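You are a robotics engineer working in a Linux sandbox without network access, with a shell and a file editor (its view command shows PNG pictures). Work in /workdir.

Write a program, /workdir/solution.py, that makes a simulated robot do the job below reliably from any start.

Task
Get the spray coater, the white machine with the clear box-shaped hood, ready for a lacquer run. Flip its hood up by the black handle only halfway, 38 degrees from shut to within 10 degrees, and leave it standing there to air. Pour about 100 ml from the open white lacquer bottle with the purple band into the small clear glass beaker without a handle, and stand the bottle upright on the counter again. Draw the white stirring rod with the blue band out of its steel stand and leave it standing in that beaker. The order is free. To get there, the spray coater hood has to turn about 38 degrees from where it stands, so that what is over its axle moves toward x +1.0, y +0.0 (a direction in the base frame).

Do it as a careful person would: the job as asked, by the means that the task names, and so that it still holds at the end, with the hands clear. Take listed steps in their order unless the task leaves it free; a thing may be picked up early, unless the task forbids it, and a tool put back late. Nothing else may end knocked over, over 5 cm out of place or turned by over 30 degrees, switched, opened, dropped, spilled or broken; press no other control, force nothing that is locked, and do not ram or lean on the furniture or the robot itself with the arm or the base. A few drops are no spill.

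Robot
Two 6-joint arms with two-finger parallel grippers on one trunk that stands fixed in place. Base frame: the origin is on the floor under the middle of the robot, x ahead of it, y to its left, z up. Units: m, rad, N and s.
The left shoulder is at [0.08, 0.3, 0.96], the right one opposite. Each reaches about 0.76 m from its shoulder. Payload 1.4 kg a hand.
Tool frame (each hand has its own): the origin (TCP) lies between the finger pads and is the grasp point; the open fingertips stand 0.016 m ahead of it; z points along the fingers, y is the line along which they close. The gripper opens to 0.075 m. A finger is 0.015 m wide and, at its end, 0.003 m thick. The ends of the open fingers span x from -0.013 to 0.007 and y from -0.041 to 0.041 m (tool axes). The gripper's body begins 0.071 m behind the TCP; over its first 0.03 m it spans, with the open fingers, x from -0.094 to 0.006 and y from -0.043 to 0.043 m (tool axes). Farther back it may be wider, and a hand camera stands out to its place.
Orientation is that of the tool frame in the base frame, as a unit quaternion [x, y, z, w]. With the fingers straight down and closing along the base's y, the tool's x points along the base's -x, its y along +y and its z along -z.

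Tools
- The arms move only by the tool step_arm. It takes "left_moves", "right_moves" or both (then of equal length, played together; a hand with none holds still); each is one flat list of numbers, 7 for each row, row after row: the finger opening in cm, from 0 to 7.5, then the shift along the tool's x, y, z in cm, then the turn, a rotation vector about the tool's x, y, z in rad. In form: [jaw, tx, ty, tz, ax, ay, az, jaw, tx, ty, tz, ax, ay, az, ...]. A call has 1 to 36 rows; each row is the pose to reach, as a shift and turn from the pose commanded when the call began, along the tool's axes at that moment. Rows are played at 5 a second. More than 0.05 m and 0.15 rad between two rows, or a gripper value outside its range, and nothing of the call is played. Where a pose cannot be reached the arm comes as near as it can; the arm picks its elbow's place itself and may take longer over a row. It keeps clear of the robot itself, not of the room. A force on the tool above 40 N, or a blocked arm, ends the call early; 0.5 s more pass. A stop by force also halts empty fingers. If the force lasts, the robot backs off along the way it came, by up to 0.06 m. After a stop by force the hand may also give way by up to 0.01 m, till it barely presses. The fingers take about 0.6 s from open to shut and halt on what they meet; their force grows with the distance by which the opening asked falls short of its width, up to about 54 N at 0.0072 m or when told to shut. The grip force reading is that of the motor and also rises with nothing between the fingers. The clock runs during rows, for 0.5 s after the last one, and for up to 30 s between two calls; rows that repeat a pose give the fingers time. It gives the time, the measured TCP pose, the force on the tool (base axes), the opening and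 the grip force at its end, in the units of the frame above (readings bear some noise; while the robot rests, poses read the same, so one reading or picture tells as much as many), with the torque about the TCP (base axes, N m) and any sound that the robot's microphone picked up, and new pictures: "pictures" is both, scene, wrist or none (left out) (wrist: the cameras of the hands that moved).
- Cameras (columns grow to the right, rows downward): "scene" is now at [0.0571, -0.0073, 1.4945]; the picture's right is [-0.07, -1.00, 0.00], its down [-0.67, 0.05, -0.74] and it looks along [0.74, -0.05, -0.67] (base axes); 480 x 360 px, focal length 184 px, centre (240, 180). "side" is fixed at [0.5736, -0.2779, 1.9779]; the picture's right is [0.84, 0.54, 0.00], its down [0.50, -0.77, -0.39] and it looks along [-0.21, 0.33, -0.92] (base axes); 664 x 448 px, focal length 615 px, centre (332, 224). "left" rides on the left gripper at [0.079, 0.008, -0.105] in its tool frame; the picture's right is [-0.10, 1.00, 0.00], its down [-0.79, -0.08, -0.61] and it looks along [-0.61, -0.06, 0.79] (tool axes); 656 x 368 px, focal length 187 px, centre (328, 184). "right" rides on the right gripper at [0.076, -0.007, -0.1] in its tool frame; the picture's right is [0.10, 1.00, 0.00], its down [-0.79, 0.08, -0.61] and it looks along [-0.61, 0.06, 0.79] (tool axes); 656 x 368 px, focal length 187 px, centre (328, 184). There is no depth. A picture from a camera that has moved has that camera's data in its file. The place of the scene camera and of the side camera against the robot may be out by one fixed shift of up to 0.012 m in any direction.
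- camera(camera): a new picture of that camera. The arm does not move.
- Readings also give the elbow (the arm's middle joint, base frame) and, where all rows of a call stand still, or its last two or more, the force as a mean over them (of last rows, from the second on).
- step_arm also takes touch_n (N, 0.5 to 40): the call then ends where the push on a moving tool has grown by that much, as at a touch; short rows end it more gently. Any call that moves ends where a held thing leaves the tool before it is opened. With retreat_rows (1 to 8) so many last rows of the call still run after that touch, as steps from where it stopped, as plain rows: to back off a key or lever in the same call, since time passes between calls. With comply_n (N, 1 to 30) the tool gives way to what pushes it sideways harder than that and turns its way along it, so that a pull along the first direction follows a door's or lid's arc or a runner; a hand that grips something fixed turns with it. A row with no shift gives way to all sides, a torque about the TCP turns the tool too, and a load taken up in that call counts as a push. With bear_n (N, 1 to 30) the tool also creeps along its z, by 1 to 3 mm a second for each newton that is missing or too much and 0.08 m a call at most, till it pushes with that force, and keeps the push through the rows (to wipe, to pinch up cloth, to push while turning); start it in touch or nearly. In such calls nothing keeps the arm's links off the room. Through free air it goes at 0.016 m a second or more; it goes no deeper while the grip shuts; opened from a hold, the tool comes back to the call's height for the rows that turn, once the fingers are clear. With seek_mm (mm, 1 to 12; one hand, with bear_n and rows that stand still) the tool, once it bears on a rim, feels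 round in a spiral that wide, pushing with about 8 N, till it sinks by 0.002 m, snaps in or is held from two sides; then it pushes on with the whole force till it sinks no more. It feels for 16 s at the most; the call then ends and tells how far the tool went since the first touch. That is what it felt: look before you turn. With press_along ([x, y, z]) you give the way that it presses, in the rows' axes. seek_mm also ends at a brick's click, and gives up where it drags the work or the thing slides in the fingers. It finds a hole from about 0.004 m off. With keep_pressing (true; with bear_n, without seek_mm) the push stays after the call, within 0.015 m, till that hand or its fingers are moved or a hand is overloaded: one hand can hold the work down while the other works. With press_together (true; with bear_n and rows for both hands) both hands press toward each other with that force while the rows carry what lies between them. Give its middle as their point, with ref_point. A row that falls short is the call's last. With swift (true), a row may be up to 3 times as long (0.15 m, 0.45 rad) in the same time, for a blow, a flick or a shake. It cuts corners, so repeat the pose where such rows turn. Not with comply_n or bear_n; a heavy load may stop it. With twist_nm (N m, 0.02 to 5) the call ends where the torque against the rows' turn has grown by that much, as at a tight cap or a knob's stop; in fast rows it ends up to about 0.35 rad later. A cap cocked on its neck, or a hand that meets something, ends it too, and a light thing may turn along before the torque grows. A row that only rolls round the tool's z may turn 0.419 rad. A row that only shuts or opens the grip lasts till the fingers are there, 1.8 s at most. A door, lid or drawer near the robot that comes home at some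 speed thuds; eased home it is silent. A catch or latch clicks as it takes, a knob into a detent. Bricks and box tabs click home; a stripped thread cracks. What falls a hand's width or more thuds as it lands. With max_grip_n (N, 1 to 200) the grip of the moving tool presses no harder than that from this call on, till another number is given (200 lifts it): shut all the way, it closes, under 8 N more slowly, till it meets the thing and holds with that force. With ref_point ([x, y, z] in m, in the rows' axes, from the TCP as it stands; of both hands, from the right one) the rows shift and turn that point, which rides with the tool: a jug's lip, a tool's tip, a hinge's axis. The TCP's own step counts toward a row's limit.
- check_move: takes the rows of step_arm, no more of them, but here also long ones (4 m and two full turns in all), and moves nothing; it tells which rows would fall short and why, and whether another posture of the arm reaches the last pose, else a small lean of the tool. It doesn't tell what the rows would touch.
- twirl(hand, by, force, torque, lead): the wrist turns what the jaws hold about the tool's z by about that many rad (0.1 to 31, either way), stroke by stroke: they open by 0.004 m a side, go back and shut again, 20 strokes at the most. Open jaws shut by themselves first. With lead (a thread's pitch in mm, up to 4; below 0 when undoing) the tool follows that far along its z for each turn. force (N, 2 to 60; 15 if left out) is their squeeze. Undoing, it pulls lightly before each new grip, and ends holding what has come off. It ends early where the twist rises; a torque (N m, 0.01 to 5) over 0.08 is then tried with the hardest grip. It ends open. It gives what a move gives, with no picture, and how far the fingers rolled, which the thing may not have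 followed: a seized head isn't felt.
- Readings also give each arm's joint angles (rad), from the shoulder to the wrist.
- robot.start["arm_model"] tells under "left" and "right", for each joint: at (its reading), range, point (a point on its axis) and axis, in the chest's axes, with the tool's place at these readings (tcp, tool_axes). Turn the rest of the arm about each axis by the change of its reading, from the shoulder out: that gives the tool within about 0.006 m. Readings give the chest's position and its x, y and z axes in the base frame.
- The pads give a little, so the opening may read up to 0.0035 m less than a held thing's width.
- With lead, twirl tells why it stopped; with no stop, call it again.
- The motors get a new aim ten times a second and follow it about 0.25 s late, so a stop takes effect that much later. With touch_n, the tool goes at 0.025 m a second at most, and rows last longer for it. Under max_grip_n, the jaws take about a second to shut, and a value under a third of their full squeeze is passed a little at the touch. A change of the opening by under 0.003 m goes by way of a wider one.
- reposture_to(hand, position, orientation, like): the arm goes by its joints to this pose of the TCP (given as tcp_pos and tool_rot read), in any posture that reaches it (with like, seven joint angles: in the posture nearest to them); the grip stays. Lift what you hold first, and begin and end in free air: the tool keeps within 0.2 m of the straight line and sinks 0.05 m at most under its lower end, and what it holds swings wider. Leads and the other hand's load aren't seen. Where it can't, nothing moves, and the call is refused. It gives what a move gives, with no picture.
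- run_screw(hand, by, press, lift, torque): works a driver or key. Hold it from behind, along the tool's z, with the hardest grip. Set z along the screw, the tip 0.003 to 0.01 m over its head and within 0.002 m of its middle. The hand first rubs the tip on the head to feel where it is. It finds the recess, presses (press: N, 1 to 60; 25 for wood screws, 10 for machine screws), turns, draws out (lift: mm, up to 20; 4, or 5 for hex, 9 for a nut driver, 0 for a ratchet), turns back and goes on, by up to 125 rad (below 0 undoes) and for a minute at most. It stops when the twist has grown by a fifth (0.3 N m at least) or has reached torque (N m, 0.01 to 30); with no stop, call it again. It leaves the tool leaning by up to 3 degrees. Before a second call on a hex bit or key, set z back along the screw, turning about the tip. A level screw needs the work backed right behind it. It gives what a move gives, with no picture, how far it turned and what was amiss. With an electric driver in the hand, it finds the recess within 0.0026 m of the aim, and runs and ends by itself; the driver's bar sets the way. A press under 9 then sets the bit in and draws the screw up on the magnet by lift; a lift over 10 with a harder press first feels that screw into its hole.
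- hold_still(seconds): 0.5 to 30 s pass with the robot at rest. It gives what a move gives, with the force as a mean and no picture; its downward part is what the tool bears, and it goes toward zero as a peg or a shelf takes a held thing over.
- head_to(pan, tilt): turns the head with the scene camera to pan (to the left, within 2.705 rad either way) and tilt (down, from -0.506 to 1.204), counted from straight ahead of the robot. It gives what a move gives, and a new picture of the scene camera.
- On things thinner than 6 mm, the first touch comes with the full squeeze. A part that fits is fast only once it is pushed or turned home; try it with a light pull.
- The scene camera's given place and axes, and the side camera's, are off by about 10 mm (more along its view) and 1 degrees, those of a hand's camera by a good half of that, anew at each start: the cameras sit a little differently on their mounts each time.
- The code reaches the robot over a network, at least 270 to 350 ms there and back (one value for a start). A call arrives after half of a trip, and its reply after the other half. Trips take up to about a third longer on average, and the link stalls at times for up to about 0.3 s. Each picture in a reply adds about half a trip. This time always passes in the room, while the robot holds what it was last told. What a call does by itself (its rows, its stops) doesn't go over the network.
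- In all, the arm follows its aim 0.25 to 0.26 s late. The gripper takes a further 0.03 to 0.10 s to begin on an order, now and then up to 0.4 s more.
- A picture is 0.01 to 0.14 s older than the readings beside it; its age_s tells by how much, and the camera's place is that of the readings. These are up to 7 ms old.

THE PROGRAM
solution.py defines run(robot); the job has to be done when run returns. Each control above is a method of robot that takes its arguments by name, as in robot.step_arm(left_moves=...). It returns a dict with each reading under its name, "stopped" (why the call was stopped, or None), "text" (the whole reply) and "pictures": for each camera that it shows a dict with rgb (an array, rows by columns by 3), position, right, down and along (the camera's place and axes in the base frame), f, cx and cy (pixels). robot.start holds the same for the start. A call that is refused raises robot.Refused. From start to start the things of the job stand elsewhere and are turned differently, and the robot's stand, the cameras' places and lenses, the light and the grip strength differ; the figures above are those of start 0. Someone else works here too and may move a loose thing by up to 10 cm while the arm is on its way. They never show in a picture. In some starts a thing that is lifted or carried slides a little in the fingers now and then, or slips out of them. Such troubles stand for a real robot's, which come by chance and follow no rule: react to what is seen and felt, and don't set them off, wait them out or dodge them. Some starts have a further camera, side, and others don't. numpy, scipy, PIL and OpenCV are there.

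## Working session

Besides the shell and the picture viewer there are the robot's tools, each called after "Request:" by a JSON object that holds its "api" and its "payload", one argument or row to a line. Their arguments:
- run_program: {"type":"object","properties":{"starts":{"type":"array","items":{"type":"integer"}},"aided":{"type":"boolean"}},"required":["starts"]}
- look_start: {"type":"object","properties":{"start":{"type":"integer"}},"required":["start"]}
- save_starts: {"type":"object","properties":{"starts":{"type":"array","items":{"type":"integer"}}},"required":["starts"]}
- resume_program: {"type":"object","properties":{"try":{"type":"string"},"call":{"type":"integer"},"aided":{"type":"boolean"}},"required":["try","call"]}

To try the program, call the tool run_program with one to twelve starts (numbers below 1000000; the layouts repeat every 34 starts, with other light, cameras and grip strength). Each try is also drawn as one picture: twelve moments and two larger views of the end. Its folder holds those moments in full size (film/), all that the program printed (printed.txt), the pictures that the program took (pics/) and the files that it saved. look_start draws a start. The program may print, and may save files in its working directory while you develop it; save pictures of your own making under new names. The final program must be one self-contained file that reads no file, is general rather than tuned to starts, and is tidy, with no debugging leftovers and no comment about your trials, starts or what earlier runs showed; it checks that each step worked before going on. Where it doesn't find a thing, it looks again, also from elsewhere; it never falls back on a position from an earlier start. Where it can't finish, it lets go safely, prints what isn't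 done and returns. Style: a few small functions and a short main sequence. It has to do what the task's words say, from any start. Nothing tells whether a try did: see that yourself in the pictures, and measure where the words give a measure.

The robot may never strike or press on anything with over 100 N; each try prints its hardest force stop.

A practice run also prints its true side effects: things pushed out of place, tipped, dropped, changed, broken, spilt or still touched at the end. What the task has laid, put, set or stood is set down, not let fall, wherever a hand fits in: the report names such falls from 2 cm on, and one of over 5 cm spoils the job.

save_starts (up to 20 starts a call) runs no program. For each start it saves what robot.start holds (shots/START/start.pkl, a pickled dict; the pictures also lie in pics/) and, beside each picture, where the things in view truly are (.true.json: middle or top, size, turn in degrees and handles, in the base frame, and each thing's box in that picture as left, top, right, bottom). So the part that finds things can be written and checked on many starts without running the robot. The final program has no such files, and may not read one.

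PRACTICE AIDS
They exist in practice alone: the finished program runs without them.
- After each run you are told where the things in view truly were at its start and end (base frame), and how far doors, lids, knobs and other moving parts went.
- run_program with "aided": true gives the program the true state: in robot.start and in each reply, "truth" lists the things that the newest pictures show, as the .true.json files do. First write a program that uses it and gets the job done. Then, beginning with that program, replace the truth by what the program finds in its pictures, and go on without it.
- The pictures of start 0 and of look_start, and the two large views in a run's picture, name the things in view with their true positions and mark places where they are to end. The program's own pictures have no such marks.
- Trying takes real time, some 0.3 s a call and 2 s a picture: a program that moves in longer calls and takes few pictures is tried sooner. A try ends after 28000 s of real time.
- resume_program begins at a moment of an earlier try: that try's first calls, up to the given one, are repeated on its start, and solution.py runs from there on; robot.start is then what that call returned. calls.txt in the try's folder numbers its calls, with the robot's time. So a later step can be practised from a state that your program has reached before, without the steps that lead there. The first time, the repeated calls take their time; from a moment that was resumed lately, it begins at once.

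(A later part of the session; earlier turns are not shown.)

View /workdir/runs/029_start828459/film.png

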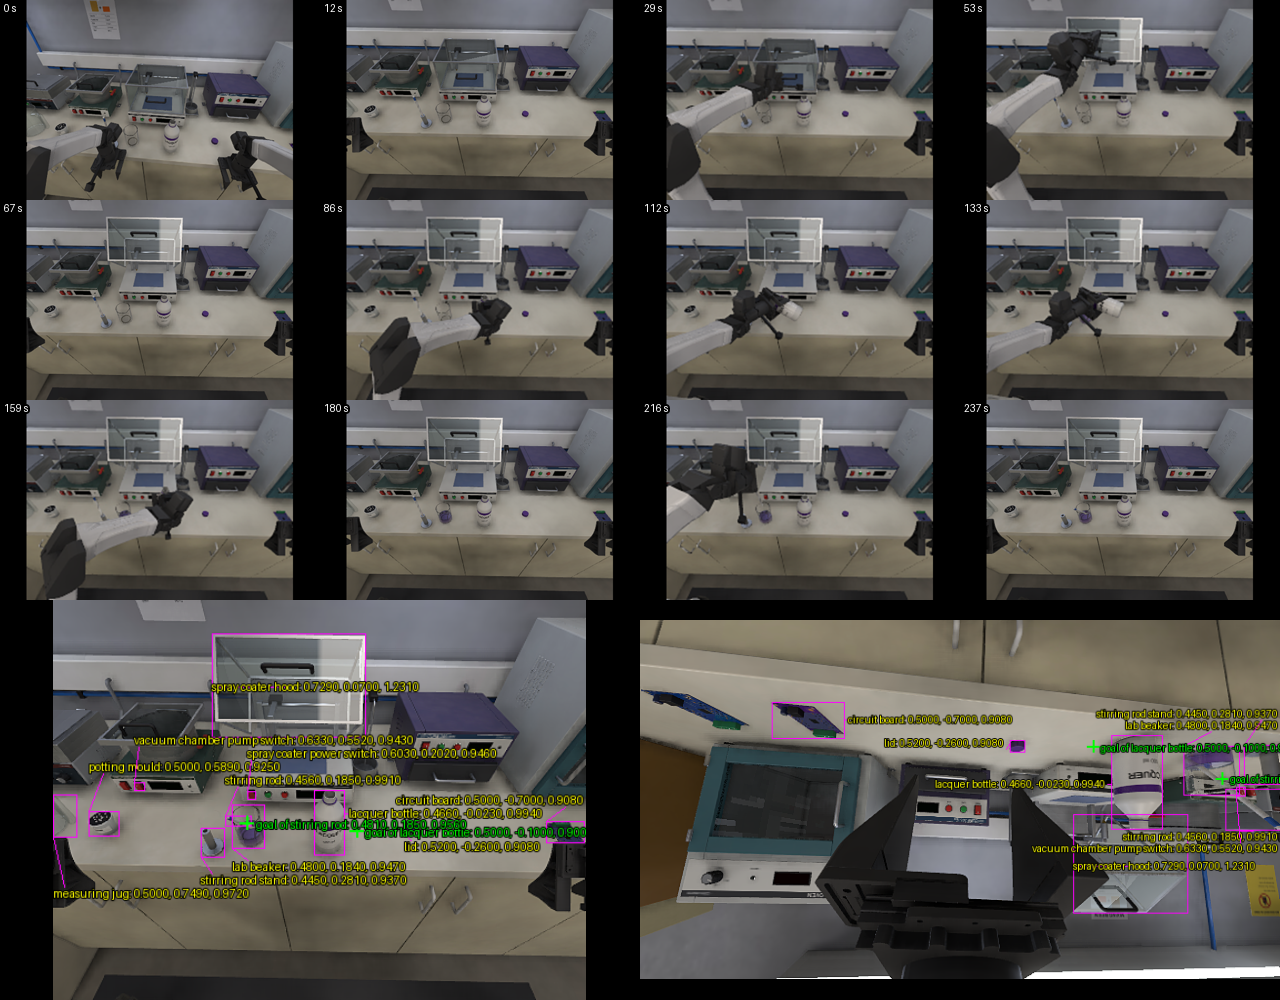

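Request:
{"api": "run_program", "payload": {
  "starts": [750639,215297,608690,517147,907561,228391,656189,226441,761469,845932,954634,287223]
}}

```text
start 750639: the program ran to its end; ended at 229 s after 110 calls; force stops 0; side effects: none; picture: runs/030_start750639/film.png
truly, at the start (base frame, m): spray coater hood middle [0.727, -0.03, 1.112], turned to -0.0 degrees (shut 0.0, open 75.0); lacquer bottle middle [0.526, -0.275, 0.994], turned -31.0 degrees; lab beaker middle [0.502, -0.022, 0.947], turned 141.0 degrees; wash counter top [0.5, -0.2, 0.9], turned -90.0 degrees; stirring rod middle [0.445, 0.17, 1.008], turned -180.0 degrees; stirring rod stand middle [0.445, 0.17, 0.937], turned -180.0 degrees; lid middle [0.52, -0.36, 0.908], turned -180.0 degrees; potting mould middle [0.5, 0.478, 0.925], turned -90.0 degrees; spray coater power switch middle [0.603, 0.102, 0.946], turned to -7.0 degrees (shut -7.0, open 7.0); vacuum chamber pump switch middle [0.633, 0.452, 0.943], turned to -7.0 degrees (shut -7.0, open 7.0); vacuum chamber power switch middle [0.633, 0.496, 0.943], turned to -7.0 degrees (shut -7.0, open 7.0); spray coater start button middle [0.604, 0.054, 0.946], slid to -0.0 (shut 0.0, open 0.003); measuring jug middle [0.5, 0.638, 0.972], turned -90.0 degrees; wash cupboard second door middle [0.41, 0.265, 0.493], turned to 0.0 degrees (shut 0.0, open 95.0); wash cupboard third door middle [0.41, -0.225, 0.493], turned to 0.0 degrees (shut 0.0, open 95.0); spray coater stop button middle [0.604, 0.004, 0.946], slid to -0.0 (shut 0.0, open 0.003)
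truly, at the end (base frame, m): spray coater hood middle [0.731, -0.03, 1.235], turned to 39.0 degrees (shut 0.0, open 75.0); lacquer bottle middle [0.524, -0.273, 0.994], turned -19.0 degrees; lab beaker middle [0.502, -0.022, 0.947], turned 141.0 degrees; wash counter top [0.5, -0.2, 0.9], turned -90.0 degrees; stirring rod middle [0.48, -0.007, 0.991], turned 173.0 degrees; potting mould middle [0.5, 0.478, 0.925], turned -90.0 degrees; lid middle [0.52, -0.36, 0.908], turned -180.0 degrees; stirring rod stand middle [0.445, 0.17, 0.937], turned -180.0 degrees; measuring jug middle [0.5, 0.638, 0.972], turned -90.0 degrees; vacuum chamber pump switch middle [0.633, 0.452, 0.943], turned to -7.0 degrees (shut -7.0, open 7.0); vacuum chamber power switch middle [0.633, 0.496, 0.943], turned to -7.0 degrees (shut -7.0, open 7.0)
truly, parts that move: spray coater hood turns from 0 (shut) to 75 (open) degrees: -0 at the start, -0 to 39 on the way, 39 at the end; spray coater power switch turns from -7 (shut) to 7 (open) degrees: -7 at the start, -7 to -7 on the way, -7 at the end; vacuum chamber pump switch turns from -7 (shut) to 7 (open) degrees: -7 at the start, -7 to -7 on the way, -7 at the end; vacuum chamber power switch turns from -7 (shut) to 7 (open) degrees: -7 at the start, -7 to -7 on the way, -7 at the end; spray coater start button slides from 0 (shut) to 3 (open) mm: -0 at the start, -0 to -0 on the way, -0 at the end; wash cupboard second door turns from 0 (shut) to 95 (open) degrees: 0 at the start, 0 to 0 on the way, 0 at the end; wash cupboard third door turns from 0 (shut) to 95 (open) degrees: 0 at the start, 0 to 0 on the way, 0 at the end; spray coater stop button slides from 0 (shut) to 3 (open) mm: -0 at the start, -0 to -0 on the way, -0 at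 the end

start 215297: the program ran to its end; ended at 235 s after 109 calls; force stops 0; side effects: none; picture: runs/030_start215297/film.png
truly, at the start (base frame, m): spray coater hood middle [0.727, 0.07, 1.112], turned to -0.0 degrees (shut 0.0, open 75.0); lacquer bottle middle [0.469, -0.056, 0.994], turned 163.0 degrees; lab beaker middle [0.539, 0.078, 0.947], turned 173.0 degrees; wash counter top [0.5, -0.1, 0.9], turned -90.0 degrees; stirring rod middle [0.445, 0.24, 1.008], turned -180.0 degrees; stirring rod stand middle [0.445, 0.24, 0.937], turned -180.0 degrees; lid middle [0.52, -0.26, 0.908], turned -180.0 degrees; spray coater power switch middle [0.603, 0.202, 0.946], turned to -7.0 degrees (shut -7.0, open 7.0); potting mould middle [0.5, 0.548, 0.925], turned -90.0 degrees; spray coater start button middle [0.604, 0.154, 0.946], slid to -0.0 (shut 0.0, open 0.003); spray coater stop button middle [0.604, 0.104, 0.946], slid to -0.0 (shut 0.0, open 0.003); wash cupboard second door middle [0.41, 0.365, 0.493], turned to 0.0 degrees (shut 0.0, open 95.0); vacuum chamber pump switch middle [0.633, 0.552, 0.943], turned to -7.0 degrees (shut -7.0, open 7.0); ultraviolet curing box power switch middle [0.713, -0.311, 1.048], turned to -7.0 degrees (shut -7.0, open 7.0); wash cupboard third door middle [0.41, -0.125, 0.493], turned to 0.0 degrees (shut 0.0, open 95.0); ultraviolet curing box start button middle [0.714, -0.358, 1.048], slid to -0.0 (shut 0.0, open 0.003)
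truly, at the end (base frame, m): spray coater hood middle [0.731, 0.07, 1.236], turned to 39.2 degrees (shut 0.0, open 75.0); lacquer bottle middle [0.469, -0.057, 0.994], turned 163.0 degrees; lab beaker middle [0.539, 0.078, 0.947], turned 173.0 degrees; wash counter top [0.5, -0.1, 0.9], turned -90.0 degrees; stirring rod middle [0.512, 0.074, 0.992], turned -155.0 degrees; stirring rod stand middle [0.445, 0.24, 0.937], turned -180.0 degrees; potting mould middle [0.5, 0.548, 0.925], turned -90.0 degrees; lid middle [0.52, -0.26, 0.908], turned -180.0 degrees; spray coater power switch middle [0.603, 0.202, 0.946], turned to -7.0 degrees (shut -7.0, open 7.0); circuit board middle [0.5, -0.7, 0.908], turned -180.0 degrees; measuring jug middle [0.5, 0.707, 0.972], turned -90.0 degrees; vacuum chamber pump switch middle [0.633, 0.552, 0.943], turned to -7.0 degrees (shut -7.0, open 7.0); spray coater start button middle [0.604, 0.154, 0.946], slid to -0.0 (shut 0.0, open 0.003)
truly, parts that move: spray coater hood turns from 0 (shut) to 75 (open) degrees: -0 at the start, -0 to 39.2 on the way, 39.2 at the end; spray coater power switch turns from -7 (shut) to 7 (open) degrees: -7 at the start, -7 to -7 on the way, -7 at the end; spray coater start button slides from 0 (shut) to 3 (open) mm: -0 at the start, -0 to -0 on the way, -0 at the end; spray coater stop button slides from 0 (shut) to 3 (open) mm: -0 at the start, -0 to -0 on the way, -0 at the end; wash cupboard second door turns from 0 (shut) to 95 (open) degrees: 0 at the start, 0 to 0 on the way, 0 at the end; vacuum chamber pump switch turns from -7 (shut) to 7 (open) degrees: -7 at the start, -7 to -7 on the way, -7 at the end; ultraviolet curing box power switch turns from -7 (shut) to 7 (open) degrees: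 -7 at the start, -7 to -7 on the way, -7 at the end; wash cupboard third door turns from 0 (shut) to 95 (open) degrees: 0 at the start, 0 to 0 on the way, 0 at the end

start 608690: the program ran to its end; ended at 229 s after 108 calls; force stops 0; side effects: none; picture: runs/030_start608690/film.png
truly, at the start (base frame, m): spray coater hood middle [0.727, 0.07, 1.112], turned to -0.0 degrees (shut 0.0, open 75.0); lacquer bottle middle [0.447, -0.055, 0.994], turned 131.0 degrees; lab beaker middle [0.46, 0.116, 0.947], turned -111.0 degrees; wash counter top [0.5, -0.1, 0.9], turned -90.0 degrees; stirring rod middle [0.445, 0.259, 1.008], turned -180.0 degrees; stirring rod stand middle [0.445, 0.259, 0.937], turned -180.0 degrees; lid middle [0.52, -0.26, 0.908], turned -180.0 degrees; spray coater power switch middle [0.603, 0.202, 0.946], turned to -7.0 degrees (shut -7.0, open 7.0); potting mould middle [0.5, 0.567, 0.925], turned -90.0 degrees; spray coater start button middle [0.604, 0.154, 0.946], slid to -0.0 (shut 0.0, open 0.003); spray coater stop button middle [0.604, 0.104, 0.946], slid to -0.0 (shut 0.0, open 0.003); wash cupboard second door middle [0.41, 0.365, 0.493], turned to 0.0 degrees (shut 0.0, open 95.0); vacuum chamber pump switch middle [0.633, 0.552, 0.943], turned to -7.0 degrees (shut -7.0, open 7.0); ultraviolet curing box power switch middle [0.713, -0.311, 1.048], turned to -7.0 degrees (shut -7.0, open 7.0); wash cupboard third door middle [0.41, -0.125, 0.493], turned to 0.0 degrees (shut 0.0, open 95.0); vacuum chamber power switch middle [0.633, 0.596, 0.943], turned to -7.0 degrees (shut -7.0, open 7.0)
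truly, at the end (base frame, m): spray coater hood middle [0.731, 0.07, 1.235], turned to 38.8 degrees (shut 0.0, open 75.0); lacquer bottle middle [0.447, -0.055, 0.994], turned 131.0 degrees; lab beaker middle [0.46, 0.116, 0.947], turned -111.0 degrees; wash counter top [0.5, -0.1, 0.9], turned -90.0 degrees; stirring rod middle [0.434, 0.113, 0.991], turned -169.0 degrees; stirring rod stand middle [0.445, 0.259, 0.937], turned -180.0 degrees; potting mould middle [0.5, 0.567, 0.925], turned -90.0 degrees; lid middle [0.52, -0.26, 0.908], turned -180.0 degrees; circuit board middle [0.5, -0.7, 0.908], turned -180.0 degrees; spray coater power switch middle [0.603, 0.202, 0.946], turned to -7.0 degrees (shut -7.0, open 7.0); measuring jug middle [0.5, 0.727, 0.972], turned -90.0 degrees; vacuum chamber pump switch middle [0.633, 0.552, 0.943], turned to -7.0 degrees (shut -7.0, open 7.0)
truly, parts that move: spray coater hood turns from 0 (shut) to 75 (open) degrees: -0 at the start, -0 to 38.9 on the way, 38.8 at the end; spray coater power switch turns from -7 (shut) to 7 (open) degrees: -7 at the start, -7 to -7 on the way, -7 at the end; spray coater start button slides from 0 (shut) to 3 (open) mm: -0 at the start, -0 to -0 on the way, -0 at the end; spray coater stop button slides from 0 (shut) to 3 (open) mm: -0 at the start, -0 to -0 on the way, -0 at the end; wash cupboard second door turns from 0 (shut) to 95 (open) degrees: 0 at the start, 0 to 0 on the way, 0 at the end; vacuum chamber pump switch turns from -7 (shut) to 7 (open) degrees: -7 at the start, -7 to -7 on the way, -7 at the end; ultraviolet curing box power switch turns from -7 (shut) to 7 (open) degrees: -7 at the start, -7 to -7 on the way, -7 at the end; wash cupboard third door turns from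 0 (shut) to 95 (open) degrees: 0 at the start, 0 to 0 on the way, 0 at the end

start 517147: the program ran to its end; ended at 237 s after 109 calls; force stops 0; side effects: none; picture: runs/030_start517147/film.png
truly, at the start (base frame, m): spray coater hood middle [0.727, 0.02, 1.112], turned to -0.0 degrees (shut 0.0, open 75.0); lacquer bottle middle [0.555, -0.213, 0.994], turned 29.0 degrees; lab beaker middle [0.556, 0.167, 0.947], turned -180.0 degrees; wash counter top [0.5, -0.15, 0.9], turned -90.0 degrees; stirring rod middle [0.445, 0.228, 1.008], turned -180.0 degrees; stirring rod stand middle [0.445, 0.228, 0.937], turned -180.0 degrees; lid middle [0.52, -0.31, 0.908], turned -180.0 degrees; potting mould middle [0.5, 0.536, 0.925], turned -90.0 degrees; spray coater power switch middle [0.603, 0.152, 0.946], turned to -7.0 degrees (shut -7.0, open 7.0); spray coater start button middle [0.604, 0.104, 0.946], slid to -0.0 (shut 0.0, open 0.003); spray coater stop button middle [0.604, 0.054, 0.946], slid to -0.0 (shut 0.0, open 0.003); vacuum chamber pump switch middle [0.633, 0.502, 0.943], turned to -7.0 degrees (shut -7.0, open 7.0); wash cupboard second door middle [0.41, 0.315, 0.493], turned to 0.0 degrees (shut 0.0, open 95.0); vacuum chamber power switch middle [0.633, 0.546, 0.943], turned to -7.0 degrees (shut -7.0, open 7.0); wash cupboard third door middle [0.41, -0.175, 0.493], turned to 0.0 degrees (shut 0.0, open 95.0); ultraviolet curing box power switch middle [0.713, -0.361, 1.048], turned to -7.0 degrees (shut -7.0, open 7.0)
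truly, at the end (base frame, m): spray coater hood middle [0.728, 0.02, 1.227], turned to 36.4 degrees (shut 0.0, open 75.0); lacquer bottle middle [0.556, -0.214, 0.994], turned 33.0 degrees; lab beaker middle [0.556, 0.167, 0.947], turned -180.0 degrees; wash counter top [0.5, -0.15, 0.9], turned -90.0 degrees; stirring rod middle [0.529, 0.166, 0.991], turned -171.0 degrees; potting mould middle [0.5, 0.536, 0.925], turned -90.0 degrees; stirring rod stand middle [0.445, 0.23, 0.937], turned -180.0 degrees; lid middle [0.52, -0.31, 0.908], turned -180.0 degrees; measuring jug middle [0.5, 0.695, 0.972], turned -90.0 degrees; vacuum chamber pump switch middle [0.633, 0.502, 0.943], turned to -7.0 degrees (shut -7.0, open 7.0); vacuum chamber power switch middle [0.633, 0.546, 0.943], turned to -7.0 degrees (shut -7.0, open 7.0)
truly, parts that move: spray coater hood turns from 0 (shut) to 75 (open) degrees: -0 at the start, -0 to 36.5 on the way, 36.4 at the end; spray coater power switch turns from -7 (shut) to 7 (open) degrees: -7 at the start, -7 to -7 on the way, -7 at the end; spray coater start button slides from 0 (shut) to 3 (open) mm: -0 at the start, -0 to -0 on the way, -0 at the end; spray coater stop button slides from 0 (shut) to 3 (open) mm: -0 at the start, -0 to -0 on the way, -0 at the end; vacuum chamber pump switch turns from -7 (shut) to 7 (open) degrees: -7 at the start, -7 to -7 on the way, -7 at the end; wash cupboard second door turns from 0 (shut) to 95 (open) degrees: 0 at the start, 0 to 0 on the way, 0 at the end; vacuum chamber power switch turns from -7 (shut) to 7 (open) degrees: -7 at the start, -7 to -7 on the way, -7 at the end; wash cupboard third door turns from 0 (shut) to 95 (open) degrees: 0 at the start, 0 to 0 on the way,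 0 at the end

start 907561: the program ran to its end; ended at 242 s after 111 calls; force stops 0; side effects: none; picture: runs/030_start907561/film.png
truly, at the start (base frame, m): spray coater hood middle [0.777, 0.12, 1.112], turned to -0.0 degrees (shut 0.0, open 75.0); lacquer bottle middle [0.554, -0.094, 0.994], turned -43.0 degrees; lab beaker middle [0.544, 0.026, 0.947], turned 123.0 degrees; wash counter top [0.55, -0.05, 0.9], turned -90.0 degrees; stirring rod middle [0.495, 0.325, 1.008], turned -180.0 degrees; stirring rod stand middle [0.495, 0.325, 0.937], turned -180.0 degrees; lid middle [0.57, -0.21, 0.908], turned -180.0 degrees; spray coater power switch middle [0.653, 0.252, 0.946], turned to -7.0 degrees (shut -7.0, open 7.0); spray coater start button middle [0.654, 0.204, 0.946], slid to -0.0 (shut 0.0, open 0.003); spray coater stop button middle [0.654, 0.154, 0.946], slid to -0.0 (shut 0.0, open 0.003); circuit board middle [0.55, -0.65, 0.908], turned -180.0 degrees; ultraviolet curing box power switch middle [0.763, -0.261, 1.048], turned to -7.0 degrees (shut -7.0, open 7.0); ultraviolet curing box start button middle [0.764, -0.308, 1.048], slid to -0.0 (shut 0.0, open 0.003); ultraviolet curing box drawer middle [0.799, -0.37, 0.951], slid to 0.0 (shut 0.0, open 0.16); potting mould middle [0.55, 0.633, 0.925], turned -90.0 degrees; wash cupboard second door middle [0.46, 0.415, 0.493], turned to 0.0 degrees (shut 0.0, open 95.0)
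truly, at the end (base frame, m): spray coater hood middle [0.777, 0.12, 1.224], turned to 35.4 degrees (shut 0.0, open 75.0); lacquer bottle middle [0.554, -0.097, 0.994], turned -42.0 degrees; lab beaker middle [0.544, 0.026, 0.947], turned 122.0 degrees; wash counter top [0.55, -0.05, 0.9], turned -90.0 degrees; stirring rod middle [0.521, 0.039, 0.991], turned 146.0 degrees; stirring rod stand middle [0.495, 0.325, 0.937], turned 180.0 degrees; potting mould middle [0.55, 0.633, 0.925], turned -90.0 degrees; lid middle [0.57, -0.21, 0.908], turned -180.0 degrees; circuit board middle [0.55, -0.65, 0.908], turned -180.0 degrees; spray coater power switch middle [0.653, 0.252, 0.946], turned to -7.0 degrees (shut -7.0, open 7.0)
truly, parts that move: spray coater hood turns from 0 (shut) to 75 (open) degrees: -0 at the start, -0 to 35.4 on the way, 35.4 at the end; spray coater power switch turns from -7 (shut) to 7 (open) degrees: -7 at the start, -7 to -7 on the way, -7 at the end; spray coater start button slides from 0 (shut) to 3 (open) mm: -0 at the start, -0 to -0 on the way, -0 at the end; spray coater stop button slides from 0 (shut) to 3 (open) mm: -0 at the start, -0 to -0 on the way, -0 at the end; ultraviolet curing box power switch turns from -7 (shut) to 7 (open) degrees: -7 at the start, -7 to -7 on the way, -7 at the end; ultraviolet curing box start button slides from 0 (shut) to 3 (open) mm: -0 at the start, -0 to -0 on the way, -0 at the end; ultraviolet curing box drawer slides from 0 (shut) to 160 (open) mm: 0 at the start, 0 to 0 on the way, 0 at the end; wash cupboard second door turns from 0 (shut) to 95 (open) degrees: 0 at the start, 0 to 0 on the way, 0 at the end

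start 228391: the program ran to its end; ended at 320 s after 149 calls; force stops 0; side effects: none; picture: runs/030_start228391/film.png
truly, at the start (base frame, m): spray coater hood middle [0.727, 0.12, 1.112], turned to -0.0 degrees (shut 0.0, open 75.0); lacquer bottle middle [0.556, 0.005, 0.994], turned 106.0 degrees; lab beaker middle [0.458, 0.148, 0.947], turned -36.0 degrees; wash counter top [0.5, -0.05, 0.9], turned -90.0 degrees; stirring rod middle [0.445, 0.313, 1.008], turned -180.0 degrees; stirring rod stand middle [0.445, 0.313, 0.937], turned -180.0 degrees; lid middle [0.52, -0.21, 0.908], turned -180.0 degrees; spray coater power switch middle [0.603, 0.252, 0.946], turned to -7.0 degrees (shut -7.0, open 7.0); spray coater start button middle [0.604, 0.204, 0.946], slid to -0.0 (shut 0.0, open 0.003); spray coater stop button middle [0.604, 0.154, 0.946], slid to -0.0 (shut 0.0, open 0.003); circuit board middle [0.5, -0.65, 0.908], turned -180.0 degrees; potting mould middle [0.5, 0.621, 0.925], turned -90.0 degrees; wash cupboard second door middle [0.41, 0.415, 0.493], turned to 0.0 degrees (shut 0.0, open 95.0); ultraviolet curing box power switch middle [0.713, -0.261, 1.048], turned to -7.0 degrees (shut -7.0, open 7.0); ultraviolet curing box start button middle [0.714, -0.308, 1.048], slid to -0.0 (shut 0.0, open 0.003); ultraviolet curing box stop button middle [0.714, -0.356, 1.048], slid to -0.0 (shut 0.0, open 0.003)
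truly, at the end (base frame, m): spray coater hood middle [0.729, 0.12, 1.229], turned to 37.0 degrees (shut 0.0, open 75.0); lacquer bottle middle [0.524, 0.004, 0.994], turned 106.0 degrees; lab beaker middle [0.46, 0.151, 0.947], turned -37.0 degrees; wash counter top [0.5, -0.05, 0.9], turned -90.0 degrees; stirring rod middle [0.436, 0.153, 0.991], turned 170.0 degrees; stirring rod stand middle [0.445, 0.313, 0.937], turned 180.0 degrees; potting mould middle [0.5, 0.621, 0.925], turned -90.0 degrees; lid middle [0.52, -0.21, 0.908], turned -180.0 degrees; circuit board middle [0.5, -0.65, 0.908], turned -180.0 degrees; spray coater power switch middle [0.603, 0.252, 0.946], turned to -7.0 degrees (shut -7.0, open 7.0); spray coater start button middle [0.604, 0.204, 0.946], slid to -0.0 (shut 0.0, open 0.003)
truly, parts that move: spray coater hood turns from 0 (shut) to 75 (open) degrees: -0 at the start, -0 to 37.1 on the way, 37 at the end; spray coater power switch turns from -7 (shut) to 7 (open) degrees: -7 at the start, -7 to -7 on the way, -7 at the end; spray coater start button slides from 0 (shut) to 3 (open) mm: -0 at the start, -0 to -0 on the way, -0 at the end; spray coater stop button slides from 0 (shut) to 3 (open) mm: -0 at the start, -0 to -0 on the way, -0 at the end; wash cupboard second door turns from 0 (shut) to 95 (open) degrees: 0 at the start, 0 to 0 on the way, 0 at the end; ultraviolet curing box power switch turns from -7 (shut) to 7 (open) degrees: -7 at the start, -7 to -7 on the way, -7 at the end; ultraviolet curing box start button slides from 0 (shut) to 3 (open) mm: -0 at the start, -0 to -0 on the way, -0 at the end; ultraviolet curing box stop button slides from 0 (shut) to 3 (open) mm: -0 at the start, -0 to -0 on the way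, -0 at the end
Trying again, as the beaker is no longer where it was.
Trying again, as the beaker is no longer where it was.

start 656189: the program ran to its end; ended at 246 s after 112 calls; force stops 0; side effects: none; picture: runs/030_start656189/film.png
truly, at the start (base frame, m): spray coater hood middle [0.727, 0.07, 1.112], turned to -0.0 degrees (shut 0.0, open 75.0); lacquer bottle middle [0.528, -0.104, 0.994], turned -99.0 degrees; lab beaker middle [0.504, 0.052, 0.947], turned 140.0 degrees; wash counter top [0.5, -0.1, 0.9], turned -90.0 degrees; stirring rod middle [0.445, 0.17, 1.008], turned -180.0 degrees; stirring rod stand middle [0.445, 0.17, 0.937], turned -180.0 degrees; lid middle [0.52, -0.26, 0.908], turned -180.0 degrees; potting mould middle [0.5, 0.478, 0.925], turned -90.0 degrees; spray coater power switch middle [0.603, 0.202, 0.946], turned to -7.0 degrees (shut -7.0, open 7.0); spray coater stop button middle [0.604, 0.104, 0.946], slid to -0.0 (shut 0.0, open 0.003); measuring jug middle [0.5, 0.638, 0.972], turned -90.0 degrees; wash cupboard second door middle [0.41, 0.365, 0.493], turned to 0.0 degrees (shut 0.0, open 95.0); vacuum chamber pump switch middle [0.633, 0.552, 0.943], turned to -7.0 degrees (shut -7.0, open 7.0); ultraviolet curing box power switch middle [0.713, -0.311, 1.048], turned to -7.0 degrees (shut -7.0, open 7.0); wash cupboard third door middle [0.41, -0.125, 0.493], turned to 0.0 degrees (shut 0.0, open 95.0); vacuum chamber power switch middle [0.633, 0.596, 0.943], turned to -7.0 degrees (shut -7.0, open 7.0)
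truly, at the end (base frame, m): spray coater hood middle [0.727, 0.07, 1.223], turned to 35.0 degrees (shut 0.0, open 75.0); lacquer bottle middle [0.526, -0.104, 0.994], turned -100.0 degrees; lab beaker middle [0.504, 0.052, 0.947], turned 140.0 degrees; wash counter top [0.5, -0.1, 0.9], turned -90.0 degrees; stirring rod middle [0.479, 0.06, 0.991], turned 173.0 degrees; potting mould middle [0.5, 0.478, 0.925], turned -90.0 degrees; stirring rod stand middle [0.445, 0.17, 0.937], turned 180.0 degrees; lid middle [0.52, -0.26, 0.908], turned -180.0 degrees; measuring jug middle [0.5, 0.638, 0.972], turned -90.0 degrees; circuit board middle [0.5, -0.7, 0.908], turned -180.0 degrees; spray coater power switch middle [0.603, 0.202, 0.946], turned to -7.0 degrees (shut -7.0, open 7.0); vacuum chamber pump switch middle [0.633, 0.552, 0.943], turned to -7.0 degrees (shut -7.0, open 7.0)
truly, parts that move: spray coater hood turns from 0 (shut) to 75 (open) degrees: -0 at the start, -0 to 35.1 on the way, 35 at the end; spray coater power switch turns from -7 (shut) to 7 (open) degrees: -7 at the start, -7 to -7 on the way, -7 at the end; spray coater stop button slides from 0 (shut) to 3 (open) mm: -0 at the start, -0 to -0 on the way, -0 at the end; wash cupboard second door turns from 0 (shut) to 95 (open) degrees: 0 at the start, 0 to 0 on the way, 0 at the end; vacuum chamber pump switch turns from -7 (shut) to 7 (open) degrees: -7 at the start, -7 to -7 on the way, -7 at the end; ultraviolet curing box power switch turns from -7 (shut) to 7 (open) degrees: -7 at the start, -7 to -7 on the way, -7 at the end; wash cupboard third door turns from 0 (shut) to 95 (open) degrees: 0 at the start, 0 to 0 on the way, 0 at the end; vacuum chamber power switch turns from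 -7 (shut) to 7 (open) degrees: -7 at the start, -7 to -7 on the way, -7 at the end

start 226441: the program ran to its end; ended at 229 s after 109 calls; force stops 0; side effects: none; picture: runs/030_start226441/film.png
truly, at the start (base frame, m): spray coater hood middle [0.727, 0.07, 1.112], turned to -0.0 degrees (shut 0.0, open 75.0); lacquer bottle middle [0.473, -0.14, 0.994], turned 142.0 degrees; lab beaker middle [0.444, -0.017, 0.947], turned -127.0 degrees; wash counter top [0.5, -0.1, 0.9], turned -90.0 degrees; stirring rod middle [0.445, 0.181, 1.008], turned -180.0 degrees; stirring rod stand middle [0.445, 0.181, 0.937], turned -180.0 degrees; lid middle [0.52, -0.26, 0.908], turned -180.0 degrees; potting mould middle [0.5, 0.489, 0.925], turned -90.0 degrees; spray coater power switch middle [0.603, 0.202, 0.946], turned to -7.0 degrees (shut -7.0, open 7.0); spray coater start button middle [0.604, 0.154, 0.946], slid to -0.0 (shut 0.0, open 0.003); spray coater stop button middle [0.604, 0.104, 0.946], slid to -0.0 (shut 0.0, open 0.003); wash cupboard second door middle [0.41, 0.365, 0.493], turned to 0.0 degrees (shut 0.0, open 95.0); measuring jug middle [0.5, 0.649, 0.972], turned -90.0 degrees; vacuum chamber pump switch middle [0.633, 0.552, 0.943], turned to -7.0 degrees (shut -7.0, open 7.0); ultraviolet curing box power switch middle [0.713, -0.311, 1.048], turned to -7.0 degrees (shut -7.0, open 7.0); wash cupboard third door middle [0.41, -0.125, 0.493], turned to 0.0 degrees (shut 0.0, open 95.0)
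truly, at the end (base frame, m): spray coater hood middle [0.728, 0.07, 1.228], turned to 36.6 degrees (shut 0.0, open 75.0); lacquer bottle middle [0.475, -0.142, 0.994], turned 143.0 degrees; lab beaker middle [0.444, -0.017, 0.947], turned -127.0 degrees; wash counter top [0.5, -0.1, 0.9], turned -90.0 degrees; stirring rod middle [0.418, -0.014, 0.991], turned 175.0 degrees; potting mould middle [0.5, 0.489, 0.925], turned -90.0 degrees; stirring rod stand middle [0.445, 0.181, 0.937], turned -180.0 degrees; lid middle [0.52, -0.26, 0.908], turned -180.0 degrees; measuring jug middle [0.5, 0.649, 0.972], turned -90.0 degrees; circuit board middle [0.5, -0.7, 0.908], turned -180.0 degrees; spray coater power switch middle [0.603, 0.202, 0.946], turned to -7.0 degrees (shut -7.0, open 7.0); vacuum chamber pump switch middle [0.633, 0.552, 0.943], turned to -7.0 degrees (shut -7.0, open 7.0)
truly, parts that move: spray coater hood turns from 0 (shut) to 75 (open) degrees: -0 at the start, -0 to 36.6 on the way, 36.6 at the end; spray coater power switch turns from -7 (shut) to 7 (open) degrees: -7 at the start, -7 to -7 on the way, -7 at the end; spray coater start button slides from 0 (shut) to 3 (open) mm: -0 at the start, -0 to -0 on the way, -0 at the end; spray coater stop button slides from 0 (shut) to 3 (open) mm: -0 at the start, -0 to -0 on the way, -0 at the end; wash cupboard second door turns from 0 (shut) to 95 (open) degrees: 0 at the start, 0 to 0 on the way, 0 at the end; vacuum chamber pump switch turns from -7 (shut) to 7 (open) degrees: -7 at the start, -7 to -7 on the way, -7 at the end; ultraviolet curing box power switch turns from -7 (shut) to 7 (open) degrees: -7 at the start, -7 to -7 on the way, -7 at the end; wash cupboard third door turns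 from 0 (shut) to 95 (open) degrees: 0 at the start, 0 to 0 on the way, 0 at the end

start 761469: the program ran to its end; ended at 228 s after 106 calls; force stops 0; side effects: none; picture: runs/030_start761469/film.png
truly, at the start (base frame, m): spray coater hood middle [0.727, 0.07, 1.112], turned to -0.0 degrees (shut 0.0, open 75.0); lacquer bottle middle [0.453, -0.185, 0.994], turned -86.0 degrees; lab beaker middle [0.554, 0.127, 0.947], turned 80.0 degrees; wash counter top [0.5, -0.1, 0.9], turned -90.0 degrees; stirring rod middle [0.474, 0.212, 1.008], turned -180.0 degrees; stirring rod stand middle [0.474, 0.212, 0.937], turned -180.0 degrees; lid middle [0.52, -0.26, 0.908], turned -180.0 degrees; potting mould middle [0.529, 0.52, 0.925], turned -90.0 degrees; spray coater power switch middle [0.603, 0.202, 0.946], turned to -7.0 degrees (shut -7.0, open 7.0); spray coater start button middle [0.604, 0.154, 0.946], slid to -0.0 (shut 0.0, open 0.003); spray coater stop button middle [0.604, 0.104, 0.946], slid to -0.0 (shut 0.0, open 0.003); wash cupboard second door middle [0.41, 0.365, 0.493], turned to 0.0 degrees (shut 0.0, open 95.0); vacuum chamber pump switch middle [0.633, 0.552, 0.943], turned to -7.0 degrees (shut -7.0, open 7.0); ultraviolet curing box power switch middle [0.713, -0.311, 1.048], turned to -7.0 degrees (shut -7.0, open 7.0); wash cupboard third door middle [0.41, -0.125, 0.493], turned to 0.0 degrees (shut 0.0, open 95.0); vacuum chamber power switch middle [0.633, 0.596, 0.943], turned to -7.0 degrees (shut -7.0, open 7.0)
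truly, at the end (base frame, m): spray coater hood middle [0.729, 0.07, 1.23], turned to 37.3 degrees (shut 0.0, open 75.0); lacquer bottle middle [0.451, -0.187, 0.994], turned -95.0 degrees; lab beaker middle [0.554, 0.127, 0.947], turned 80.0 degrees; wash counter top [0.5, -0.1, 0.9], turned -90.0 degrees; stirring rod middle [0.529, 0.128, 0.991], turned -157.0 degrees; potting mould middle [0.529, 0.52, 0.925], turned -90.0 degrees; stirring rod stand middle [0.473, 0.212, 0.937], turned -180.0 degrees; lid middle [0.52, -0.26, 0.908], turned -180.0 degrees; measuring jug middle [0.529, 0.68, 0.972], turned -90.0 degrees; circuit board middle [0.5, -0.7, 0.908], turned -180.0 degrees; vacuum chamber pump switch middle [0.633, 0.552, 0.943], turned to -7.0 degrees (shut -7.0, open 7.0); spray coater power switch middle [0.603, 0.202, 0.946], turned to -7.0 degrees (shut -7.0, open 7.0); vacuum chamber power switch middle [0.633, 0.596, 0.943], turned to -7.0 degrees (shut -7.0, open 7.0)
truly, parts that move: spray coater hood turns from 0 (shut) to 75 (open) degrees: -0 at the start, -0 to 37.4 on the way, 37.3 at the end; spray coater power switch turns from -7 (shut) to 7 (open) degrees: -7 at the start, -7 to -7 on the way, -7 at the end; spray coater start button slides from 0 (shut) to 3 (open) mm: -0 at the start, -0 to -0 on the way, -0 at the end; spray coater stop button slides from 0 (shut) to 3 (open) mm: -0 at the start, -0 to -0 on the way, -0 at the end; wash cupboard second door turns from 0 (shut) to 95 (open) degrees: 0 at the start, 0 to 0 on the way, 0 at the end; vacuum chamber pump switch turns from -7 (shut) to 7 (open) degrees: -7 at the start, -7 to -7 on the way, -7 at the end; ultraviolet curing box power switch turns from -7 (shut) to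 7 (open) degrees: -7 at the start, -7 to -7 on the way, -7 at the end; wash cupboard third door turns from 0 (shut) to 95 (open) degrees: 0 at the start, 0 to 0 on the way, 0 at the end

start 845932: the program ran to its end; ended at 234 s after 109 calls; force stops 0; side effects: none; picture: runs/030_start845932/film.png
truly, at the start (base frame, m): spray coater hood middle [0.727, 0.07, 1.112], turned to -0.0 degrees (shut 0.0, open 75.0); lacquer bottle middle [0.526, -0.145, 0.994], turned 60.0 degrees; lab beaker middle [0.507, -0.016, 0.947], turned 24.0 degrees; wash counter top [0.5, -0.1, 0.9], turned -90.0 degrees; stirring rod middle [0.445, 0.167, 1.008], turned -180.0 degrees; stirring rod stand middle [0.445, 0.167, 0.937], turned -180.0 degrees; lid middle [0.52, -0.26, 0.908], turned -180.0 degrees; potting mould middle [0.5, 0.475, 0.925], turned -90.0 degrees; spray coater power switch middle [0.603, 0.202, 0.946], turned to -7.0 degrees (shut -7.0, open 7.0); spray coater start button middle [0.604, 0.154, 0.946], slid to -0.0 (shut 0.0, open 0.003); spray coater stop button middle [0.604, 0.104, 0.946], slid to -0.0 (shut 0.0, open 0.003); measuring jug middle [0.5, 0.635, 0.972], turned -90.0 degrees; wash cupboard second door middle [0.41, 0.365, 0.493], turned to 0.0 degrees (shut 0.0, open 95.0); vacuum chamber pump switch middle [0.633, 0.552, 0.943], turned to -7.0 degrees (shut -7.0, open 7.0); ultraviolet curing box power switch middle [0.713, -0.311, 1.048], turned to -7.0 degrees (shut -7.0, open 7.0); wash cupboard third door middle [0.41, -0.125, 0.493], turned to 0.0 degrees (shut 0.0, open 95.0)
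truly, at the end (base frame, m): spray coater hood middle [0.727, 0.07, 1.225], turned to 35.8 degrees (shut 0.0, open 75.0); lacquer bottle middle [0.526, -0.147, 0.994], turned 65.0 degrees; lab beaker middle [0.507, -0.016, 0.947], turned 24.0 degrees; wash counter top [0.5, -0.1, 0.9], turned -90.0 degrees; stirring rod middle [0.488, -0.001, 0.991], turned 172.0 degrees; potting mould middle [0.5, 0.475, 0.925], turned -90.0 degrees; stirring rod stand middle [0.445, 0.167, 0.937], turned -180.0 degrees; lid middle [0.52, -0.26, 0.908], turned -180.0 degrees; measuring jug middle [0.5, 0.635, 0.972], turned -90.0 degrees; spray coater power switch middle [0.603, 0.202, 0.946], turned to -7.0 degrees (shut -7.0, open 7.0); circuit board middle [0.5, -0.7, 0.908], turned -180.0 degrees; vacuum chamber pump switch middle [0.633, 0.552, 0.943], turned to -7.0 degrees (shut -7.0, open 7.0)
truly, parts that move: spray coater hood turns from 0 (shut) to 75 (open) degrees: -0 at the start, -0 to 35.8 on the way, 35.8 at the end; spray coater power switch turns from -7 (shut) to 7 (open) degrees: -7 at the start, -7 to -7 on the way, -7 at the end; spray coater start button slides from 0 (shut) to 3 (open) mm: -0 at the start, -0 to -0 on the way, -0 at the end; spray coater stop button slides from 0 (shut) to 3 (open) mm: -0 at the start, -0 to -0 on the way, -0 at the end; wash cupboard second door turns from 0 (shut) to 95 (open) degrees: 0 at the start, 0 to 0 on the way, 0 at the end; vacuum chamber pump switch turns from -7 (shut) to 7 (open) degrees: -7 at the start, -7 to -7 on the way, -7 at the end; ultraviolet curing box power switch turns from -7 (shut) to 7 (open) degrees: -7 at the start, -7 to -7 on the way, -7 at the end; wash cupboard third door turns from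 0 (shut) to 95 (open) degrees: 0 at the start, 0 to 0 on the way, 0 at the end

start 954634: the program ran to its end; ended at 241 s after 112 calls; force stops 0; side effects: none; picture: runs/030_start954634/film.png
truly, at the start (base frame, m): spray coater hood middle [0.727, 0.12, 1.112], turned to -0.0 degrees (shut 0.0, open 75.0); lacquer bottle middle [0.483, -0.107, 0.994], turned -83.0 degrees; lab beaker middle [0.556, 0.287, 0.947], turned 71.0 degrees; wash counter top [0.5, -0.05, 0.9], turned -90.0 degrees; stirring rod middle [0.445, 0.33, 1.008], turned -180.0 degrees; stirring rod stand middle [0.445, 0.33, 0.937], turned -180.0 degrees; lid middle [0.52, -0.21, 0.908], turned -180.0 degrees; spray coater power switch middle [0.603, 0.252, 0.946], turned to -7.0 degrees (shut -7.0, open 7.0); spray coater start button middle [0.604, 0.204, 0.946], slid to -0.0 (shut 0.0, open 0.003); spray coater stop button middle [0.604, 0.154, 0.946], slid to -0.0 (shut 0.0, open 0.003); circuit board middle [0.5, -0.65, 0.908], turned -180.0 degrees; ultraviolet curing box power switch middle [0.713, -0.261, 1.048], turned to -7.0 degrees (shut -7.0, open 7.0); ultraviolet curing box start button middle [0.714, -0.308, 1.048], slid to -0.0 (shut 0.0, open 0.003); wash cupboard second door middle [0.41, 0.415, 0.493], turned to 0.0 degrees (shut 0.0, open 95.0); potting mould middle [0.5, 0.638, 0.925], turned -90.0 degrees; ultraviolet curing box stop button middle [0.714, -0.356, 1.048], slid to -0.0 (shut 0.0, open 0.003)
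truly, at the end (base frame, m): spray coater hood middle [0.729, 0.12, 1.23], turned to 37.2 degrees (shut 0.0, open 75.0); lacquer bottle middle [0.483, -0.108, 0.994], turned -84.0 degrees; lab beaker middle [0.556, 0.287, 0.947], turned 71.0 degrees; wash counter top [0.5, -0.05, 0.9], turned -90.0 degrees; stirring rod middle [0.532, 0.286, 0.992], turned 176.0 degrees; stirring rod stand middle [0.445, 0.33, 0.937], turned 180.0 degrees; potting mould middle [0.5, 0.638, 0.925], turned -90.0 degrees; lid middle [0.52, -0.21, 0.908], turned -180.0 degrees; circuit board middle [0.5, -0.65, 0.908], turned -180.0 degrees; spray coater power switch middle [0.603, 0.252, 0.946], turned to -7.0 degrees (shut -7.0, open 7.0); spray coater start button middle [0.604, 0.204, 0.946], slid to -0.0 (shut 0.0, open 0.003)
truly, parts that move: spray coater hood turns from 0 (shut) to 75 (open) degrees: -0 at the start, -0 to 37.2 on the way, 37.2 at the end; spray coater power switch turns from -7 (shut) to 7 (open) degrees: -7 at the start, -7 to -7 on the way, -7 at the end; spray coater start button slides from 0 (shut) to 3 (open) mm: -0 at the start, -0 to -0 on the way, -0 at the end; spray coater stop button slides from 0 (shut) to 3 (open) mm: -0 at the start, -0 to -0 on the way, -0 at the end; ultraviolet curing box power switch turns from -7 (shut) to 7 (open) degrees: -7 at the start, -7 to -7 on the way, -7 at the end; ultraviolet curing box start button slides from 0 (shut) to 3 (open) mm: -0 at the start, -0 to -0 on the way, -0 at the end; wash cupboard second door turns from 0 (shut) to 95 (open) degrees: 0 at the start, 0 to 0 on the way, 0 at the end; ultraviolet curing box stop button slides from 0 (shut) to 3 (open) mm: -0 at the start, -0 to -0 on the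 way, -0 at the end

start 287223: the program ran to its end; ended at 223 s after 104 calls; force stops 0; side effects: none; picture: runs/030_start287223/film.png
truly, at the start (base frame, m): spray coater hood middle [0.727, 0.12, 1.112], turned to -0.0 degrees (shut 0.0, open 75.0); lacquer bottle middle [0.576, -0.114, 0.994], turned -167.0 degrees; lab beaker middle [0.482, 0.105, 0.947], turned -51.0 degrees; wash counter top [0.5, -0.05, 0.9], turned -90.0 degrees; stirring rod middle [0.472, 0.262, 1.008], turned -180.0 degrees; stirring rod stand middle [0.472, 0.262, 0.937], turned -180.0 degrees; lid middle [0.52, -0.21, 0.908], turned -180.0 degrees; spray coater power switch middle [0.603, 0.252, 0.946], turned to -7.0 degrees (shut -7.0, open 7.0); spray coater start button middle [0.604, 0.204, 0.946], slid to -0.0 (shut 0.0, open 0.003); spray coater stop button middle [0.604, 0.154, 0.946], slid to -0.0 (shut 0.0, open 0.003); potting mould middle [0.527, 0.57, 0.925], turned -90.0 degrees; circuit board middle [0.5, -0.65, 0.908], turned -180.0 degrees; wash cupboard second door middle [0.41, 0.415, 0.493], turned to 0.0 degrees (shut 0.0, open 95.0); ultraviolet curing box power switch middle [0.713, -0.261, 1.048], turned to -7.0 degrees (shut -7.0, open 7.0); vacuum chamber pump switch middle [0.633, 0.602, 0.943], turned to -7.0 degrees (shut -7.0, open 7.0)
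truly, at the end (base frame, m): spray coater hood middle [0.73, 0.12, 1.233], turned to 38.2 degrees (shut 0.0, open 75.0); lacquer bottle middle [0.576, -0.117, 0.994], turned -159.0 degrees; lab beaker middle [0.482, 0.105, 0.947], turned -51.0 degrees; wash counter top [0.5, -0.05, 0.9], turned -90.0 degrees; stirring rod middle [0.458, 0.103, 0.991], turned -179.0 degrees; stirring rod stand middle [0.472, 0.262, 0.937], turned -180.0 degrees; potting mould middle [0.527, 0.57, 0.925], turned -90.0 degrees; lid middle [0.52, -0.21, 0.908], turned -180.0 degrees; circuit board middle [0.5, -0.65, 0.908], turned -180.0 degrees; spray coater power switch middle [0.603, 0.252, 0.946], turned to -7.0 degrees (shut -7.0, open 7.0); spray coater start button middle [0.604, 0.204, 0.946], slid to -0.0 (shut 0.0, open 0.003); measuring jug middle [0.527, 0.73, 0.972], turned -90.0 degrees; vacuum chamber pump switch middle [0.633, 0.602, 0.943], turned to -7.0 degrees (shut -7.0, open 7.0)
truly, parts that move: spray coater hood turns from 0 (shut) to 75 (open) degrees: -0 at the start, -0 to 38.2 on the way, 38.2 at the end; spray coater power switch turns from -7 (shut) to 7 (open) degrees: -7 at the start, -7 to -7 on the way, -7 at the end; spray coater start button slides from 0 (shut) to 3 (open) mm: -0 at the start, -0 to -0 on the way, -0 at the end; spray coater stop button slides from 0 (shut) to 3 (open) mm: -0 at the start, -0 to -0 on the way, -0 at the end; wash cupboard second door turns from 0 (shut) to 95 (open) degrees: 0 at the start, 0 to 0 on the way, 0 at the end; ultraviolet curing box power switch turns from -7 (shut) to 7 (open) degrees: -7 at the start, -7 to -7 on the way, -7 at the end; vacuum chamber pump switch turns from -7 (shut) to 7 (open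) degrees: -7 at the start, -7 to -7 on the way, -7 at the end; spray coater nozzle slides from 0 (shut) to 140 (open) mm: 0 at the start, 0 to 0 on the way, 0 at the end
```

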